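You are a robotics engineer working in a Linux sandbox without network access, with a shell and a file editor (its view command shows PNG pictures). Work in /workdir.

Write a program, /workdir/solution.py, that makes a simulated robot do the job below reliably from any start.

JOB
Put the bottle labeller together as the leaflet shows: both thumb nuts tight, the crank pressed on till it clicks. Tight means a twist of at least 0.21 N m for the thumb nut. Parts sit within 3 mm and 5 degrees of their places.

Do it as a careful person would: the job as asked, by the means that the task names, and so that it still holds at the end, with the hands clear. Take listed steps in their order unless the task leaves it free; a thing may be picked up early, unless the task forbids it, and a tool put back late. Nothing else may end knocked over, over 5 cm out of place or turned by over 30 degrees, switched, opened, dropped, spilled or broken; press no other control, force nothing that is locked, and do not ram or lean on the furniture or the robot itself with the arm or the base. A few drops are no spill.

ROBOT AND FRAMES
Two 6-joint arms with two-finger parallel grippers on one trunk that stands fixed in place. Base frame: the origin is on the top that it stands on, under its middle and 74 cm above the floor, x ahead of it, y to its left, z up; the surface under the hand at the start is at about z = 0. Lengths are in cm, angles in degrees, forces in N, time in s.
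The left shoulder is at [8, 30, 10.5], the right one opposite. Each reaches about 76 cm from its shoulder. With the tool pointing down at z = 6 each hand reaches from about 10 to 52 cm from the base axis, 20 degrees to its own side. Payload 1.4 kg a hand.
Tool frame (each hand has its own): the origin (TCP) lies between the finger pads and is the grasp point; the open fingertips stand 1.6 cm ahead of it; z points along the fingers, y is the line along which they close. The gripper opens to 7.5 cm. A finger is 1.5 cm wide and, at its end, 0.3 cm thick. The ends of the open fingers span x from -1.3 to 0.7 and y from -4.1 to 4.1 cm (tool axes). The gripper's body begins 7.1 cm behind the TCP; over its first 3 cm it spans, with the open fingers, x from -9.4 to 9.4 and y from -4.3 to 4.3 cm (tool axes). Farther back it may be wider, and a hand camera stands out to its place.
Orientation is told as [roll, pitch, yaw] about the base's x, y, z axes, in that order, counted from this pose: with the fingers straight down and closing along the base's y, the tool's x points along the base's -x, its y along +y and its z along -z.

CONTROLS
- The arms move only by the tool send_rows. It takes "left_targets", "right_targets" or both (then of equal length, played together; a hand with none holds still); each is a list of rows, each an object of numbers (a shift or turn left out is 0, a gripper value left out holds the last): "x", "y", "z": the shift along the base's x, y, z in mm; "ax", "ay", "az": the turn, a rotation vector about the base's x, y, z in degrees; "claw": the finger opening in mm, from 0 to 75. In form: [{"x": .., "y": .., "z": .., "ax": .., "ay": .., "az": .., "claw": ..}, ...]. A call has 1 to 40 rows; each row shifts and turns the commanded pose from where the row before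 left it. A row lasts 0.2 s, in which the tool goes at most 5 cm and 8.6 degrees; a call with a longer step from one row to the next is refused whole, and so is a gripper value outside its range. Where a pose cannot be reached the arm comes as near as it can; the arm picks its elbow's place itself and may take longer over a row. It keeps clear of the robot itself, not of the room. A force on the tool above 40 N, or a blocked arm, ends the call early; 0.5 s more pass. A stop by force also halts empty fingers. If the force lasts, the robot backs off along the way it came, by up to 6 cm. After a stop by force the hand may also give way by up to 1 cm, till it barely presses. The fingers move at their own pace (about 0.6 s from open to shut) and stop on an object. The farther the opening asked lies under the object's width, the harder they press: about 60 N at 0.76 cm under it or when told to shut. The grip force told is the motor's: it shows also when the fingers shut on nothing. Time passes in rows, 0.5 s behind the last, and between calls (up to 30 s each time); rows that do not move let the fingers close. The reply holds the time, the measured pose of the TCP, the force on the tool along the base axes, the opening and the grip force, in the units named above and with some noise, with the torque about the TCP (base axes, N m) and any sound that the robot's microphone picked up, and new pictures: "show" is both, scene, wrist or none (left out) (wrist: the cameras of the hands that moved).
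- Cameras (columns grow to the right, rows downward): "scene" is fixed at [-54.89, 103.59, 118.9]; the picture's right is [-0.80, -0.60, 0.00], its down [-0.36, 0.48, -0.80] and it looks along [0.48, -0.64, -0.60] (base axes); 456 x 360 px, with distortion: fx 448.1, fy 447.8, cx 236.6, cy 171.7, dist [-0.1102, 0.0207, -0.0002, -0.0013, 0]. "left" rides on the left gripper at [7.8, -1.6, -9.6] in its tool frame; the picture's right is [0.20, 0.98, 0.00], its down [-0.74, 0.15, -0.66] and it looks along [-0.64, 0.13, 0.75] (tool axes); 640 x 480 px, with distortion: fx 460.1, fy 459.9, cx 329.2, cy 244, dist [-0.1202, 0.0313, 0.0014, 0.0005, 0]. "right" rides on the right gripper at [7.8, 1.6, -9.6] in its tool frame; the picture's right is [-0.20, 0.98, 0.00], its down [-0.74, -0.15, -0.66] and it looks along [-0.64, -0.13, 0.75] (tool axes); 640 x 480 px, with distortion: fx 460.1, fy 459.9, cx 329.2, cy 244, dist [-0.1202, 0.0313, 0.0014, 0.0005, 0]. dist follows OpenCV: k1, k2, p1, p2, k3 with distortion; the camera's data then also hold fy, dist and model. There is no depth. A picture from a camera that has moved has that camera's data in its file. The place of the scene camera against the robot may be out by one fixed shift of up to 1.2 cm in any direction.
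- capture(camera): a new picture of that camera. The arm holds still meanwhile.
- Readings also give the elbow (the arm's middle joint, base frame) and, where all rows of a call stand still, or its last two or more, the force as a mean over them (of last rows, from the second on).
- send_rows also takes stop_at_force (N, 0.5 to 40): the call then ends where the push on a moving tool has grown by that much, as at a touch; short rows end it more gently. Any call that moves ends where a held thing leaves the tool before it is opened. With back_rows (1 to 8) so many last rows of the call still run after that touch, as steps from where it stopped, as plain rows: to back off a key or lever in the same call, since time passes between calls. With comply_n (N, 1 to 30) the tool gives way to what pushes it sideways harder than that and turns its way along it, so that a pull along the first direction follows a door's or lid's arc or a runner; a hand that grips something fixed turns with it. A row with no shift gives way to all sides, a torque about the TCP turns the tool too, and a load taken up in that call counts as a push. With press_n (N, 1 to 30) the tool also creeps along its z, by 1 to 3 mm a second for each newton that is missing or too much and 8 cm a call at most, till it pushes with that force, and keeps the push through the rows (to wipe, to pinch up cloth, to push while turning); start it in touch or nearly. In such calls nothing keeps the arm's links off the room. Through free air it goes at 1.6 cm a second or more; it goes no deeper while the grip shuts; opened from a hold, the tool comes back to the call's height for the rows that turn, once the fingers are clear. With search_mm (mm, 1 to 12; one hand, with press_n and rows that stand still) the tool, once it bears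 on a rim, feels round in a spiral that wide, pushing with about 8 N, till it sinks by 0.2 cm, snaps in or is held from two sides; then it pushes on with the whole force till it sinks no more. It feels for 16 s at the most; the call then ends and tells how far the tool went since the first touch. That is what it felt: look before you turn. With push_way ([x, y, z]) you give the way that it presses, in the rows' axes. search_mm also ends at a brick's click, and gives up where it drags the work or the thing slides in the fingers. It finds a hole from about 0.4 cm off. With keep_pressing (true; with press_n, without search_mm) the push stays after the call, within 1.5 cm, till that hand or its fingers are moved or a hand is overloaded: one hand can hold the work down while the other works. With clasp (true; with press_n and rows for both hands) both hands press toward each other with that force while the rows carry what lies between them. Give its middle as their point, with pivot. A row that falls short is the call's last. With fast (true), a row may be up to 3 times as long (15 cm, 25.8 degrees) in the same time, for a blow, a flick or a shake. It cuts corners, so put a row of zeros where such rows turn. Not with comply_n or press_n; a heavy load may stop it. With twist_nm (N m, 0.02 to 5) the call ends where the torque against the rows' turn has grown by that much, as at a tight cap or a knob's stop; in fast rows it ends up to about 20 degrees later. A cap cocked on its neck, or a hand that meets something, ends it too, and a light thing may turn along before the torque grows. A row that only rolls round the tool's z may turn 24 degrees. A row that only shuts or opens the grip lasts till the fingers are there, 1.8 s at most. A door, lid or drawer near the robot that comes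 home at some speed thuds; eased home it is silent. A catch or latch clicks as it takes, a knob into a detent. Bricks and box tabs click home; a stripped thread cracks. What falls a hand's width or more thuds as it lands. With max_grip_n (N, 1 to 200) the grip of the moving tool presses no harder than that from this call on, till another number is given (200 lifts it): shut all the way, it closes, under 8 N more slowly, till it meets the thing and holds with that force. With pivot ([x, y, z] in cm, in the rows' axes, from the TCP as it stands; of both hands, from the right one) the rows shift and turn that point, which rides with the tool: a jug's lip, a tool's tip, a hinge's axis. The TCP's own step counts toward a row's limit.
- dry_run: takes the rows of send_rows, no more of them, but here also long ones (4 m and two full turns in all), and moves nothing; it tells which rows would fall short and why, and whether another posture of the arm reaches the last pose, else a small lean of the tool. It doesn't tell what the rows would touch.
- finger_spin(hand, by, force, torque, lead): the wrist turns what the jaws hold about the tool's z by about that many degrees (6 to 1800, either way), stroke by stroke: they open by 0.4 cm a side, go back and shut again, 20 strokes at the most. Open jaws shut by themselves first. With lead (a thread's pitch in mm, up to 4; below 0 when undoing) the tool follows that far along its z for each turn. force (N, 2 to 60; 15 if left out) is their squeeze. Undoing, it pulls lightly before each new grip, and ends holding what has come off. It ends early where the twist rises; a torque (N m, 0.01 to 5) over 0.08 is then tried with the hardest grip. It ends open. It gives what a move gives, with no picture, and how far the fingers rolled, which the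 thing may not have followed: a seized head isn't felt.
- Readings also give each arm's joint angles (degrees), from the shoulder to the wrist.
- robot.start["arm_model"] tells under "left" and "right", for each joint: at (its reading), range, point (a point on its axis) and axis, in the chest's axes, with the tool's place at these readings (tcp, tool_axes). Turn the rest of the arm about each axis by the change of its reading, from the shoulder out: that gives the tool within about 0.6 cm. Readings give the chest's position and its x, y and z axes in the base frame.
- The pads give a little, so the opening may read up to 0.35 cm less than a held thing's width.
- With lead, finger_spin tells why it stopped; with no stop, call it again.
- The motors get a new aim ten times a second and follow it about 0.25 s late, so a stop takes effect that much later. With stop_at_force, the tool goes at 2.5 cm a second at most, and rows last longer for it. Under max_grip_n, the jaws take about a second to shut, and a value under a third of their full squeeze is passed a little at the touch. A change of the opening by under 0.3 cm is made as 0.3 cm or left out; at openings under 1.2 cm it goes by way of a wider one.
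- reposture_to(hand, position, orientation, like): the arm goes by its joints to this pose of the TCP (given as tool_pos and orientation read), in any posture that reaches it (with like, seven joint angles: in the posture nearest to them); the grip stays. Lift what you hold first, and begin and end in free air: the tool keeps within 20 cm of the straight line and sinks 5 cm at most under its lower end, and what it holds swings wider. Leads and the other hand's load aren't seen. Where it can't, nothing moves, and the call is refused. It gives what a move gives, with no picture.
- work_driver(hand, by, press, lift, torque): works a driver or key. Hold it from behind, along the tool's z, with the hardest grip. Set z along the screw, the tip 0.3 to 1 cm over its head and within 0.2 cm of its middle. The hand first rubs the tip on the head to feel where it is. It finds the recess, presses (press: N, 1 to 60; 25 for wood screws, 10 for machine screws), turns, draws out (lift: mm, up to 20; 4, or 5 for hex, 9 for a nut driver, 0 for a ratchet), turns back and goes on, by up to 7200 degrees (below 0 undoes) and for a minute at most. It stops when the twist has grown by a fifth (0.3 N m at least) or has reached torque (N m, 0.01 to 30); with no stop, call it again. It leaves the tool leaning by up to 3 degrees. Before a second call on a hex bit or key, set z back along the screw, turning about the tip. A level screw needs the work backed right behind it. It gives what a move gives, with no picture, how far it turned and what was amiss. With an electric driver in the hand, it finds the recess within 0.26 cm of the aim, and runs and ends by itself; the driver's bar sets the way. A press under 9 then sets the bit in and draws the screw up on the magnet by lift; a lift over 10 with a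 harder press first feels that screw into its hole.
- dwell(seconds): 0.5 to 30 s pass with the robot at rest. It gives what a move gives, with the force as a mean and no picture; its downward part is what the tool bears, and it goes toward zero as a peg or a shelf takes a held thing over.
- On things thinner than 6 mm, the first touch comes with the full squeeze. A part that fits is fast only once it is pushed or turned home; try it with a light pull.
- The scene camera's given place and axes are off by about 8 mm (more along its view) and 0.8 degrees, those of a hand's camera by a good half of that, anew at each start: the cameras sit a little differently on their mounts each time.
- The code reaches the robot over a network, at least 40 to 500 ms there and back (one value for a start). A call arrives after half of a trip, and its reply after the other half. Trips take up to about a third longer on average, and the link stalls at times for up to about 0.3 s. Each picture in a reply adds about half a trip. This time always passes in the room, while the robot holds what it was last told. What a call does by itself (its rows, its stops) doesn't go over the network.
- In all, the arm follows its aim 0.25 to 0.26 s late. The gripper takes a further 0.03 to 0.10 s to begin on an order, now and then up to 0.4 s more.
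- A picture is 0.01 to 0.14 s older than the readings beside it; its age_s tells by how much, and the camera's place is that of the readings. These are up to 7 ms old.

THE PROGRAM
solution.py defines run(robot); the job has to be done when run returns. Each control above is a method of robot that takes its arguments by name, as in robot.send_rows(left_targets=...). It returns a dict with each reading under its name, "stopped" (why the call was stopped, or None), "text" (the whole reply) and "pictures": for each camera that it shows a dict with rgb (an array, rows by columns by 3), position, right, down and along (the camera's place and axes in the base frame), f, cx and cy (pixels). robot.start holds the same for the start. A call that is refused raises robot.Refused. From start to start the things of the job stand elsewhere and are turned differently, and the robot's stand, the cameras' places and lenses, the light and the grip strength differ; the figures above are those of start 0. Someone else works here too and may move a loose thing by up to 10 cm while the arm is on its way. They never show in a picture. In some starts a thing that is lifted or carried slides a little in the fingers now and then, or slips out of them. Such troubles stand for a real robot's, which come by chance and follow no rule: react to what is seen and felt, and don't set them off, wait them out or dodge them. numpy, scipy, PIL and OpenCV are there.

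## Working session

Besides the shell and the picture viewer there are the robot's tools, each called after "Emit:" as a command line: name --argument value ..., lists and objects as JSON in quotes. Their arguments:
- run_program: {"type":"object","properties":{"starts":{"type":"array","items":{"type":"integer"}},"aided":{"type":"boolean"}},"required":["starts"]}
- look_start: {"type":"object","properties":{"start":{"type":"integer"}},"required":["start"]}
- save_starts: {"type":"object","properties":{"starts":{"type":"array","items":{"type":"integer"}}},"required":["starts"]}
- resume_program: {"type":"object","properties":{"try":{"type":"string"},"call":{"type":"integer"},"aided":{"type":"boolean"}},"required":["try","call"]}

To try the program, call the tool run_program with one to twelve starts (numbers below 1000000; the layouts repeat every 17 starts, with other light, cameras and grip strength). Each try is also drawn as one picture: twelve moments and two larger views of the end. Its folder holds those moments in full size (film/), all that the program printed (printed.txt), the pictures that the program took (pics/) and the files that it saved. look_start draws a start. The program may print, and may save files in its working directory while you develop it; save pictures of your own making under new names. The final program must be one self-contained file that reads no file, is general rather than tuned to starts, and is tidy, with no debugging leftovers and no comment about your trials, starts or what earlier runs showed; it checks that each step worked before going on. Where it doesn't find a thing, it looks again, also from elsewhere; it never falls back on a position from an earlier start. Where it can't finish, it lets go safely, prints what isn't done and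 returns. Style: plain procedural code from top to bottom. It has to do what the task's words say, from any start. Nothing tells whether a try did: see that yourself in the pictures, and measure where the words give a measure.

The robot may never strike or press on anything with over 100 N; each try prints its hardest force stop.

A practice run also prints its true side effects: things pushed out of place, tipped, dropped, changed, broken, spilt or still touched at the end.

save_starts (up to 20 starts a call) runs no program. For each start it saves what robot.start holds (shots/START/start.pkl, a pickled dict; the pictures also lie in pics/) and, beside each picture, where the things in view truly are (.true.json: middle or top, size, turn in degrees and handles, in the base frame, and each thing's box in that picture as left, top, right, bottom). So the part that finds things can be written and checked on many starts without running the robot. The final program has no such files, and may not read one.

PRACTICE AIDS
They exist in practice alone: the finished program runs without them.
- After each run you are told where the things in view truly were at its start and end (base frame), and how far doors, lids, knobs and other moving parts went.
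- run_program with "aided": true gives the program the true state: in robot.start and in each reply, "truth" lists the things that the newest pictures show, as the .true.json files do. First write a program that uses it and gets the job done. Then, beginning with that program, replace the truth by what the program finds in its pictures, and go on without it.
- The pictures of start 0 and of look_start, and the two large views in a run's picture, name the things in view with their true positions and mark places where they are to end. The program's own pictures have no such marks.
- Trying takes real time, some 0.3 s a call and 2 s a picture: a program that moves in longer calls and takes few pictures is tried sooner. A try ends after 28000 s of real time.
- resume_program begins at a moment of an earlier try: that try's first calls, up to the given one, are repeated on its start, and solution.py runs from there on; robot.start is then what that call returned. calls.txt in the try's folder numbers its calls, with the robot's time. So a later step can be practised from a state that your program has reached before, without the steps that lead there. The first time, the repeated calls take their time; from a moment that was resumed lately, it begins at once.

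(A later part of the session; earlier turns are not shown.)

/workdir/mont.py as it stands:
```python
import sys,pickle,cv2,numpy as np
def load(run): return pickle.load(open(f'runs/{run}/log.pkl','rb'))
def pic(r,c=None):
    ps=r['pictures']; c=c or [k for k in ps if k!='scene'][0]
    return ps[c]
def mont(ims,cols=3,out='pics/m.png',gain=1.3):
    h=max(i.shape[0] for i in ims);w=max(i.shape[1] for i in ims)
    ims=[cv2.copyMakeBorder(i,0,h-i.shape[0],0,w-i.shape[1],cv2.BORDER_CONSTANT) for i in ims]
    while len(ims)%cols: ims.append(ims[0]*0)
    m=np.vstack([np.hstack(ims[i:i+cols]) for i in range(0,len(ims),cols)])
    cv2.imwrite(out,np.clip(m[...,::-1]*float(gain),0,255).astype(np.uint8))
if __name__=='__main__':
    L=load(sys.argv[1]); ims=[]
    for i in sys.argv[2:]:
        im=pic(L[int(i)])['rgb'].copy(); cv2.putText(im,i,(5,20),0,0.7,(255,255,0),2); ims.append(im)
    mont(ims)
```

```bash
cd /workdir && cat src/85_handling.py; cat hooks.py resume.py build.sh lg.sh
```

```text
# ---------------------------------------------------------------- handling parts

def score_in(name, T, view):
    _, share, count, _ = fit(name, T, [view], (3, 2), [0.03] * 3 + [0.003] * 3, 1.5)
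    return share * agreement(name, T, [view]) if count > 15 else None


def grips_width(hand, width):
    return -min(0.7, 0.8 * width) < opening(hand) - width < 0.4


def is_holding(hand):
    return bool(ARM[hand]['load']) and grips_width(hand, ARM[hand]['load']['grip']['width'])


def held_pose(hand):
    return true_pose(hand) @ ARM[hand]['load']['pose']


def shut(hand, force):
    send(hand, [ARM[hand]['aim']] * 5, claw=0, max_grip_n=force)


def release(hand, width):
    send(hand, [ARM[hand]['aim']] * 3, claw=width, max_grip_n=200)


def approach(name, hand, tool, width):
    """Brings the hand near its pose at a part and takes a last look. Returns that pose, put right."""
    on_part, way = inv(THINGS[name]) @ tool, way_out(tool)
    make_room(hand)
    travel(hand, solve(hand, shift(*3.5 * way) @ tool)[0], width)
    home_in(hand, tool, way, (3.0, 2.6))
    view = look(hand)
    T = fit(name, THINGS[name], [view], (20, 14, 9, 6, 4, 3, 2), [0.5, 0.5, 0.04, 0.01, 0.01, 0.01], 0.01,
            view['T'][:3, :3])[0]
    score = score_in(name, T, view)
    note('approach', name, score=score, moved=change(THINGS[name], T, centre(name)), view=view, items=[(name, T)])
    if score is not None and score < 0.25:
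        raise Trouble('the %s is no longer where it was' % name)
    THINGS[name] = levelled(name, T)
    return THINGS[name] @ on_part


def take(name, grasp):
    """Grasps a part where it lies and lifts it."""
    hand, grip = grasp['hand'], grasp['grip']
    tool = approach(name, hand, grasp['tool'], grip['open'])
    home_in(hand, tool, way_out(tool), (2.1, 1.6, 1.0, 0.4, 0.1, 0))
    shut(hand, handling(name)['force'])
    off = (inv(true_pose(hand)) @ tool)[:3, 3] * (1, 0, 1)
    note('closed', name, width=opening(hand), off=off, force=STATE['reply'][hand + '_finger_force'])
    if not grips_width(hand, grip['width']):
        raise Trouble('the fingers missed the %s' % name)
    ARM[hand]['load'] = dict(name=name, grip=grip, pose=shift(*off) @ inv(grip['pose']))
    STATE['last seen'][name] = centre(name)
    del THINGS[name]
    rise(hand)


def see_load(hand, view):
    """Finds how the part sits in the fingers, where it may have slid or turned."""
    load, tool = ARM[hand]['load'], view['tool']
    if not is_holding(hand):
        raise Trouble('the %s has slipped out of the fingers' % load['name'])
    sink = unit(tool[2, :3] * (-1, 0, -1))
    slips = [np.zeros(6)] + [np.r_[far * sink, 0, 0, 0] for far in (-0.5, 0.5, 1.0)] \
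        + [np.r_[0, 0, 0, 0, angle, 0] for angle in (-0.3, -0.15, 0.15, 0.3)]
    fits = [fit(load['name'], tool @ nudged(load['pose'], slip, np.array([0, 0, 0.8])), [view], (14, 9, 6, 4, 3, 2),
                [0.1, 0.05, 0.1, 0.01, 0.03, 0.01], 0.01, tool[:3, :3]) for slip in slips]
    T, share, count, _ = fits[np.argmax([found[1] - 0.06 * slip.any() for found, slip in zip(fits, slips)])]
    note('load', load['name'], share=share, count=count, all=np.array([f[1] for f in fits]), moved=change(load['pose'], inv(tool) @ T, load['pose'][:3, 3]), view=view, items=[(load['name'], T)])
    if share > 0.35:
        load['pose'] = inv(tool) @ turned_to_bore(load['name'], T, [view])


def see_deck(view):
    """The deck's pose as it shows from here."""
    T, share, count, _ = fit('deck', THINGS['deck'], [view], (14, 9, 6, 4, 3, 2), [0.3, 0.3, 0.1, 0.004, 0.004, 0.01], 0.01)
    note('deck', 'deck', share=share, count=count, moved=change(THINGS['deck'], T, centre('deck')), view=view, items=[('deck', T)])
    if count > 80 and share < 0.3:
        STATE['deck lost'] = True
        raise Trouble('the deck is no longer where it was')
    return T


def sag(hand):
    """How far the aim lies under the tool; this is what makes the tool press."""
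    return true_pose(hand)[2, 3] - aimed(hand)[2, 3]


def bearing(hand):
    return STATE['reply'][hand + '_force'][2]


def height_over(hand, T):
    return held_pose(hand)[2, 3] - T[2, 3]


def lower(hand, T, step):
    """Lowers the held part towards the pose T till it bears on something. Returns how high over T it is then."""
    free = sag(hand)
    while not (sag(hand) > free + 0.4 and bearing(hand) > 3.5 or sag(hand) > free + 1.3 or height_over(hand, T) < -0.6):
        if height_over(hand, T) < 0.1 and (bearing(hand) > 2 or sag(hand) > free + 0.8):
            break
        push(hand, step if bearing(hand) < 2 and height_over(hand, T) > step else 0.3)
        note('lower', '', height=height_over(hand, T), sag=sag(hand) - free, miss=miss(hand, T @ inv(ARM[hand]['load']['pose']), ARM[hand]['load']['pose'][:3, 3]), force=np.array(STATE['reply'][hand + '_force']))
    return height_over(hand, T)


def ease_off(hand):
    """Takes the push off what the hand bears on."""
    for _ in range(4):
        if bearing(hand) > 2.5:
            push(hand, -min(0.1 * bearing(hand), 1.5))


def wiggle(hand, twist):
    """Rubs the held part round in growing circles on what it bears on. Returns whether it sank."""
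    start, before = aimed(hand), true_pose(hand)
    point = apply(start, ARM[hand]['load']['pose'][:3, 3])
    for radius in (0.25, 0.4, 0.55, 0.7):
        a = np.linspace(0, 2 * np.pi, 15)
        moves = np.c_[radius * np.cos(a), radius * np.sin(a), 0 * a, 0 * a, 0 * a, twist * np.sin(2 * a)]
        q, margin = solve(hand, np.array([nudged(start, x, point) for x in moves] + [start]))
        if margin.min() < -1.5 or not send(hand, q):
            raise Trouble('the %s hand was stopped' % hand)
        went = change(before, true_pose(hand), point)
        note('wiggle', '', radius=radius, went=went, force=np.array(STATE['reply'][hand + '_force']))
        if went[2] < -0.15:
            correct(hand, went * (1, 1, 0, 0, 0, 1), ARM[hand]['load']['pose'][:3, 3])
            return True
    return False


def let_go(hand):
    load = ARM[hand]['load']
    ease_off(hand)
    THINGS[load['name']], ARM[hand]['load'] = held_pose(hand), None
    release(hand, load['grip']['open'])
    rise(hand, way_out(aimed(hand)), 3.0)


def set_down(grasp):
    """Sets the held part down on the table."""
    hand, load = grasp['hand'], ARM[grasp['hand']]['load']
    rest = grasp['tool'] @ inv(grasp['grip']['pose'])
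    travel(hand, solve(hand, shift(z=2.5) @ grasp['tool'])[0])
    see_load(hand, look(hand))
    home_in(hand, rest @ inv(load['pose']), UP, (1.8, 1.2, 0.6), load['pose'][:3, 3])
    lower(hand, rest, 0.4)
    let_go(hand)


def bring_over(name, grasp):
    """Brings the held part just over its pin, by sight. Returns the pose of its seat."""
    hand, entry = grasp['hand'], SEATS[name][3] - SEATS[name][2]
    load = ARM[hand]['load']
    on_deck = inv(THINGS['deck']) @ grasp['tool'] @ inv(grasp['grip']['pose'])
    goal = THINGS['deck'] @ on_deck
    travel(hand, solve(hand, shift(z=entry + HOVER) @ grasp['tool'])[0])
    for heights in ((1.4, 1.2), (1.0, 0.8)):
        home_in(hand, goal @ inv(load['pose']), UP, entry + np.array(heights), load['pose'][:3, 3])
        view = look(hand)
        see_load(hand, view)
        goal = see_deck(view) @ on_deck
    for height in (0.65, 0.5, 0.35, 0.25, 0.2, 0.15):
        x = miss(hand, goal @ inv(load['pose']), load['pose'][:3, 3]) + (0, 0, entry, 0, 0, 0)
        note('over', name, miss=x)
        if height < 0.3 and norm(x[:2]) < 0.05 or x[2] > -0.1:
            break
        correct(hand, np.r_[0.8 * x[:2], np.clip(x[2] + height, -0.3, -0.05), 0.5 * x[3:]], load['pose'][:3, 3])
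    return goal


def insert(name, grasp):
    """Puts the held part on its pin and lowers it as far as it goes."""
    hand, entry = grasp['hand'], SEATS[name][3] - SEATS[name][2]
    enough = entry - 0.3 if 'nut' in name or name == 'crank' else 0.25
    STATE['clicked'] = False
    for _ in range(3):
        goal = bring_over(name, grasp)
        for _ in range(4):
            if lower(hand, goal, 0.4 if entry < 3 else 0.6) < enough:
                if 'nut' in name:
                    stroke = nut_stroke(name)
                    turn_nut(true_pose(hand)[:3, 3], 6, len(stroke) // 2 - 1, twist_nm=0.2)
                return let_go(hand)
            note('look', name, view=look(hand), items=[])
            if not wiggle(hand, handling(name).get('twist', 0.12)):
                break
        ease_off(hand)
        rise(hand)
    raise Trouble('the %s did not go onto its place' % name)


# ---------------------------------------------------------------- nuts and crank

def turn_nut(point, step, rows, **options):
    """Turns the right hand clockwise about an upright axis, so many degrees a row. Returns whether the twist stopped it."""
    start, turns = aimed('right'), np.radians(step) * np.arange(1, rows + 1)
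    poses = [nudged(start, np.r_[0, 0, -LEAD * a / (2 * np.pi), 0, 0, -a], point) for a in turns]
    q, margin = solve('right', np.array(poses))
    before = true_pose('right')
    ran = send('right', q[:np.argmin(np.r_[margin > 1, False])], **options)
    note('turn', '', ran=ran, went=change(before, true_pose('right'), point), moment=np.array(STATE['reply']['right_moment']), force=np.array(STATE['reply']['right_force']), width=opening('right'))
    if not ran and 'torque' not in (STATE['reply']['stopped'] or ''):
        raise Trouble('the right hand was stopped while it turned a nut')
    return not ran


def screw(name):
    """Runs a nut down its thread, stroke by stroke, and tightens it."""
    hand, grip = 'right', handling(name)['grips'][0]
    stroke = shift(z=0.25) @ nut_stroke(name)
    first = approach(name, hand, shift(*THINGS[name][:3, 3] - seat(name)[:3, 3]) @ stroke[0], grip['width'] + 1.4)
    stroke = shift(*(first - stroke[0])[:2, 3]) @ stroke
    home_in(hand, stroke[0], UP, (2.1, 1.5, 0.9, 0.4))
    seated = False
    for _ in range(16):
        home_in(hand, stroke[0], UP, (0.1, 0))
        shut(hand, 40 if seated else 8)
        if not grips_width(hand, grip['width']):
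            raise Trouble('the fingers missed the %s' % name)
        if seated and turn_nut(stroke[0, :3, 3], 1.5, 40, twist_nm=TIGHT):
            STATE['fastened'].add(name)
            break
        if not seated:
            push(hand, 0.15)
        seated = not seated and turn_nut(stroke[0, :3, 3], 6, len(stroke) - 1, twist_nm=0.2)
        release(hand, grip['width'] + 1.4)
        at = np.argmax([np.trace(tool[:3, :3].T @ aimed(hand)[:3, :3]) for tool in stroke])
        back = shift(*miss(hand, aimed(hand), np.zeros(3))[:3]) @ stroke[at::-1]
        if not send(hand, solve(hand, back)[0]):
            raise Trouble('the right hand was stopped beside the %s' % name)
    release(hand, grip['width'] + 1.4)
    THINGS[name] = seat(name)
    rise(hand, UP, 3.0)


def press_crank():
    """Presses the crank's hub down with the shut fingers, till it clicks."""
    name, hand = 'crank', 'right'
    tools = THINGS[name] @ frame(about(2, np.radians(np.arange(0, 360, 15))) @ DOWN, (0, 0, 1.9)) @ shift(-0.2, 0, -1.6)
    tools[:, :3, :3] = about(2, np.arctan2(-tools[:, 1, 0], -tools[:, 0, 0])) @ DOWN
    q, margin = solve(hand, frame(t=np.outer((0, 3.5, -3.5), UP))[:, None] @ tools)
    merit = np.minimum(margin.min(0), 15) / 10 + np.minimum(clearance(hand, solve(hand, shift(z=1) @ tools)[0], 0.3), 0.8)
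    tool = approach(name, hand, tools[merit.argmax()], 0.01)
    home_in(hand, tool, UP, (2.0, 1.4, 0.9, 0.5, 0.3))
    free = sag(hand)
    while not STATE['clicked'] and bearing(hand) < 33 and sag(hand) < free + 6:
        push(hand, 0.4)
        off = miss(hand, tool, np.array([0, 0, 1.6]))
        note('press', name, miss=off, sag=sag(hand) - free, force=np.array(STATE['reply'][hand + '_force']))
        if norm(off[:2]) > 0.9 or off[2] > 1.3:
            break
    if STATE['clicked']:
        STATE['fastened'].add(name)
    push(hand, free - sag(hand))
    rise(hand)


# ---------------------------------------------------------------- the job

def off_seat(name, T):
    """How far a part's middle is beside and over where it belongs, and how far the part leans."""
    off = apply(inv(seat(name)) @ T, middle_of(shape_of(name))) - middle_of(shape_of(name))
    return norm(off[:2]), off[2], np.arccos(min(1, abs(T[2, 2])))


def is_on_pin(name, T):
    beside, over, lean = off_seat(name, T)
    return beside < 0.5 and over < SEATS[name][3] - SEATS[name][2] - 0.1 and lean < 0.2


def is_done(name):
    beside, over, lean = off_seat(name, THINGS[name])
    note('check', name, beside=beside, over=over, lean=np.degrees(lean))
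    fast = name in STATE['fastened'] or not ('nut' in name or name == 'crank')
    return fast and beside < 0.3 and abs(over) < 0.3 and lean < np.radians(7)


def mount(name):
    """Takes a part to its seat, by way of the table if it has to be gripped anew, and sees that it sits there."""
    if STATE.pop('deck lost', False):
        find_again('deck')
    hand = side_of(name)
    for _ in range(7):
        locate(name, hand)
        if is_done(name):
            THINGS[name] = seat(name)
            return
        hand = 'right'
        if 'nut' in name and is_on_pin(name, THINGS[name]):
            screw(name)
        elif name == 'crank' and is_on_pin(name, THINGS[name]):
            press_crank()
        else:
            _, source, target, final = plan(name)
            note('plan', name, hand=source['hand'], final=final, costs=np.array([source['cost'], target['cost'], source['grip']['cost']]), tilts=np.degrees(np.arccos(-0.99999 * np.array([source['tool'][2, 2], target['tool'][2, 2]]))), at=centre(name))
            take(name, source)
            if final:
                insert(name, target)
                hand = source['hand']
            else:
                set_down(target)
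    raise Trouble('the %s does not come to sit in its place' % name)


def put_aside(hand):
    """Sets the held part down on a free spot, upright or else as it hangs."""
    load, R = ARM[hand]['load'], held_pose(hand)[:3, :3]
    rise(hand)
    grasps = [grasp for spot in free_spots(load['name'], 3) for way in (upright(R[:, 2] * np.sign(R[2, 2])) @ R, R)
              for grasp in rate_grasps(load['name'], resting_at(load['name'], way, spot))
              if grasp['hand'] == hand and grasp['grip'] is load['grip'] and np.isfinite(grasp['cost'])]
    if not grasps:
        raise Trouble('no place was found to set the %s down' % load['name'])
    set_down(grasps[0])


def free_hand(hand, attempt):
    """Empties a hand and lifts it clear. A part that is on its pin is left there."""
    load = ARM[hand]['load']
    if not is_holding(hand):
        if load:
            STATE['last seen'][load['name']], ARM[hand]['load'] = held_pose(hand)[:3, 3], None
        release(hand, opening(hand) + 1.5)
        rise(hand, way_out(aimed(hand)))
    elif is_on_pin(load['name'], held_pose(hand)):
        let_go(hand)
    elif attempt < 2:
        put_aside(hand)
    else:
        lower(hand, np.eye(4), 0.6)
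        let_go(hand)


def recover():
    for hand in ARM:
        for attempt in range(4):
            try:
                free_hand(hand, attempt)
                break
            except Trouble as trouble:
                print(trouble)


def managed(step, attempts, *arguments):
    """Tries a step again after each trouble. Returns whether it got done."""
    for _ in range(attempts):
        try:
            step(*arguments)
            return True
        except Trouble as trouble:
            print(trouble)
            note('trouble', '', text=str(trouble) + ' | ' + str(STATE['reply']['stopped']))
            recover()
    return False


def run(robot):
    STATE.update({'robot': robot, 'reply': robot.start, 'wall': -58.5, 'unseen height': 9.5, 'sightings': [],
                  'last seen': {}, 'fastened': set(), 'clicked': False})
    for hand in PARKED:
        set_up_arm(hand, robot.start)
    left = list(SEATS)
    if managed(survey, 2):
        while left and managed(mount, 5, left[0]):
            left.pop(0)
    for hand in ARM:
        managed(park, 2, hand)
    print('Not in place: ' + ', '.join(left) if left else 'The labeller is put together.')


# ---------------------------------------------------------------- DEV
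import pickle, time, traceback, copy
_LOG, _PICS, _N = [], [], [0]
def _fmt(k, v):
    if isinstance(v, np.ndarray) and v.shape == (6,): v = v * [10, 10, 10, 57.3, 57.3, 57.3]; return k + '=[' + ' '.join('%.1f' % x for x in v) + ']'
    if isinstance(v, np.ndarray): return k + '=[' + ' '.join('%.2f' % x for x in v.ravel()) + ']'
    if isinstance(v, (float, np.floating)): return '%s=%.2f' % (k, v)
    return '%s=%s' % (k, v)
def note(tag, name, view=None, items=(), **k):
    line = '%4d %6.0f %s %s ' % (_N[0], STATE['reply']['time_s'], tag, name) + ' '.join(_fmt(a, b) for a, b in k.items())
    if view is not None:
        line += ' pic%d' % view['id']; _PICS[view['id']].setdefault('items', []).extend(items)
    open('log.txt', 'a').write(line + '\n')
_make_view = make_view
def make_view(hand, picture):
    v = _make_view(hand, picture); v['id'] = len(_PICS)
    _PICS.append(dict(hand=hand, picture={**picture, 'rgb': cv2.imencode('.jpg', picture['rgb'], [1, 97, cv2.IMWRITE_JPEG_SAMPLING_FACTOR, cv2.IMWRITE_JPEG_SAMPLING_FACTOR_444])[1]}, width=v['width'], call=_N[0],
                      load=v['load'] and dict(name=v['load']['name'], pose=v['load']['pose'].copy()), things=dict(THINGS)))
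    return v
class _Robot:
    def __init__(s, r): s.r = r; s.start = r.start; s.Refused = r.Refused
    def __getattr__(s, n):
        def f(**k):
            _N[0] += 1; r = getattr(s.r, n)(**k)
            _LOG.append(dict(n=_N[0], control=n, args=k, aim={h: ARM[h]['aim'].copy() for h in ARM}, reply={a: b for a, b in r.items() if a != 'pictures'}))
            extra = {a: b for a, b in r.items() if b is not None and not a.startswith(('left_', 'right_', 'chest', 'left joints', 'right joints')) and a not in ('time_s', 'text', 'pictures', 'truth')}
            if extra and n != 'capture': open('log.txt', 'a').write('%4d ! %s\n' % (_N[0], extra))
            return r
        return f
def _dump(robot):
    pickle.dump(dict(log=_LOG, pics=_PICS, arm={h: {k: v for k, v in a.items() if k != 'view'} for h, a in ARM.items()}, things=THINGS, wall=STATE['wall'], snap=_SNAP), open('dev.pkl', 'wb'))
_SNAP, _RESUME = {}, None
_mount = mount
def _state():
    return pickle.dumps(dict(arm={h: {k: ({a: b for a, b in v.items() if a in ('hand', 'f', 'c', 'width', 'load', 'q', 'inside', 'T', 'tool')} if k == 'view' else v) for k, v in a.items()} for h, a in ARM.items()},
        things=THINGS, state={k: v for k, v in STATE.items() if k not in ('robot', 'reply', 'sightings')}))
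def mount(name):
    if not any(a['load'] for a in ARM.values()): _SNAP[name, _N[0]] = _state()
    note('mount', name, real=time.time() - _T0[0]); _dump(None)
    _mount(name)
_T0 = [0]
def _resumed(robot):
    import zlib, base64
    name, n, blob = _RESUME; S = pickle.loads(zlib.decompress(base64.b64decode(blob))); _N[0] = n
    ARM.update(S['arm']); THINGS.update(S['things']); STATE.update(S['state'], robot=robot, reply=robot.start)
    left = list(SEATS)[list(SEATS).index(name):]
    left = [n for n in left if n not in globals().get('_SKIP', ())][:globals().get('_COUNT', 99)]
    while left and managed(mount, globals().get('_TRIES', 5), left[0]): left.pop(0)
    for hand in ARM: managed(park, 2, hand)
    print('left', left)
_run = run
def run(robot):
    t0 = _T0[0] = time.time()
    try: (_resumed if _RESUME else _run)(_Robot(robot))
    except Exception: print(traceback.format_exc()[-1500:])
    finally: _dump(robot); print('real %.0f s, %d calls, %d pics' % (time.time() - t0, _N[0], len(_PICS)))
import sys,pickle,zlib,base64,subprocess
run,name=sys.argv[1:3]; extra=sys.argv[3:]
S=pickle.load(open(f'/workdir/runs/{run}/dev.pkl','rb'))['snap']
key=[k for k in S if k[0]==name or str(k[1])==name][0]
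open('/tmp/res.py','w').write('_RESUME = %r\n'%((key[0],key[1],base64.b64encode(zlib.compress(S[key])).decode()),)+'\n'.join(extra)+'\n')
subprocess.run(['./build.sh','/tmp/res.py']); print('resume at call',key)
#!/bin/bash
cd /workdir; cat src/*.py hooks.py "$@" > solution.py; python -c "import ast;ast.parse(open('solution.py').read())"; python -m pyflakes solution.py 2>/dev/null; wc -l solution.py
#!/bin/bash
grep -v -E "^(left_|right_(elbow|joint|moment|mean|force|finger)|chest|right joints|left joints)" runs/$1/log.txt | cut -c1-200
```

```bash
cd /workdir; cat dev.py sh.py; ls runs; ls runs/011_start1 | head -20
```

```text
import glob,pickle,cv2,numpy as np
from mont import mont
np.set_printoptions(precision=2,suppress=True,linewidth=200)
for f in sorted(glob.glob('/workdir/src/*.py')): exec(compile(open(f).read(),f,'exec'))
def draw(v,items,s=1,crop=None,gain=1.5):
    im=cv2.resize(np.clip(v['rgb']*float(gain),0,255).astype(np.uint8),None,fx=s,fy=s,interpolation=cv2.INTER_CUBIC); c=None
    for name,T in items:
        u=outline(v,name,T)[1]
        if c is None: c=project(v,apply(T,middle_of(shape_of(name))))*s
        for a in np.rint((u+.5)*s-.5).astype(int): im[max(a[1],0):a[1]+1+(s>2),max(a[0],0):a[0]+1+(s>2)]=(255,0,255)
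    if crop: im=cv2.getRectSubPix(im,(crop,crop),(float(round(c[0]))+.5,float(round(c[1]))+.5))
    return im
def explore_views(run):
    L=pickle.load(open(f'/workdir/runs/{run}/log.pkl','rb')); THINGS.clear()
    STATE.update({'reply':L[0],'wall':-59,'unseen height':0})
    for h in('right','left'): set_up_arm(h,L[0])
    V=[]
    for r in L[1:]:
        STATE['reply']=r['read']; h=r['hand']; v=make_view(h,r['pictures'][h]); v.update(tag=r['tag'],of=r.get('of'),truth=r['truth'])
        if r['tag']=='park': ARM[h]['mount'],s=fit_mount(v); place_view(v); print(h,'mount',s.round(2),change(ARM[h]['told'],ARM[h]['mount'],ARM[h]['told'][:3,3]))
        V.append(v)
    return L,V
def calibrated(run):
    L,V=explore_views(run); A,T=pickle.load(open(f'/workdir/runs/{run}/cal.pkl','rb')); ARM.update(A); THINGS.update(T)
    for v in V: place_view(v)
    return L,V
def note(*a,**k): pass
def load_run(run):
    D=pickle.load(open(f'/workdir/runs/{run}/dev.pkl','rb')); ARM.clear(); ARM.update(D['arm']); THINGS.clear(); THINGS.update(D['things'])
    STATE.update({'wall':D['wall'],'unseen height':0,'sightings':[],'last seen':{}}); STATE['D']=D
    return D
def view_at(i,restore=True):
    p=STATE['D']['pics'][i]; h=p['hand']; STATE['reply']={h+'_gripper_width':p['width']}; ARM[h]['load']=p['load']
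    v=make_view(h,{**p['picture'],'rgb':cv2.imdecode(p['picture']['rgb'],1)}); v['id']=i; v['items']=p.get('items',[]); v['call']=p['call']
    if restore: THINGS.clear(); THINGS.update(p['things'])
    return v
def show(run,ids,cols=3,s=1,crop=None,allthings=False,gain=1.4,plain=False):
    load_run(run); ims=[]
    for i in ids:
        v=view_at(i); it=list(THINGS.items()) if allthings else v['items']
        if crop and not it: it=[('deck',THINGS['deck'])]
        im=draw(v,[] if plain else it,s,crop,gain) if s>=1 else cv2.resize(draw(v,it,1,None,gain),None,fx=s,fy=s,interpolation=cv2.INTER_AREA)
        cv2.putText(im,str(i),(5,20),0,.7,(255,255,0),2); ims.append(im)
    mont(ims,cols,gain=1)
from dev import *
import sys
a=sys.argv[2:]; k=dict(x.split('=') for x in a if '=' in x); ids=[]
for x in a:
    if '=' not in x: ids+=list(range(int(x.split('-')[0]),int(x.split('-')[-1])+1))
show(sys.argv[1],ids,**{n:eval(v) for n,v in k.items()})
002_start1
003_start0
004_start0
005_start0
005_start15
005_start5
005_start9
006_start3
007_start14
007_start8
007_start9
008_start14
008_start16
008_start9
009_start14
010_start14
011_start1
011_start14
calls.txt
dev.pkl
film
film.png
log.txt
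pics
printed.txt
solution.py
```

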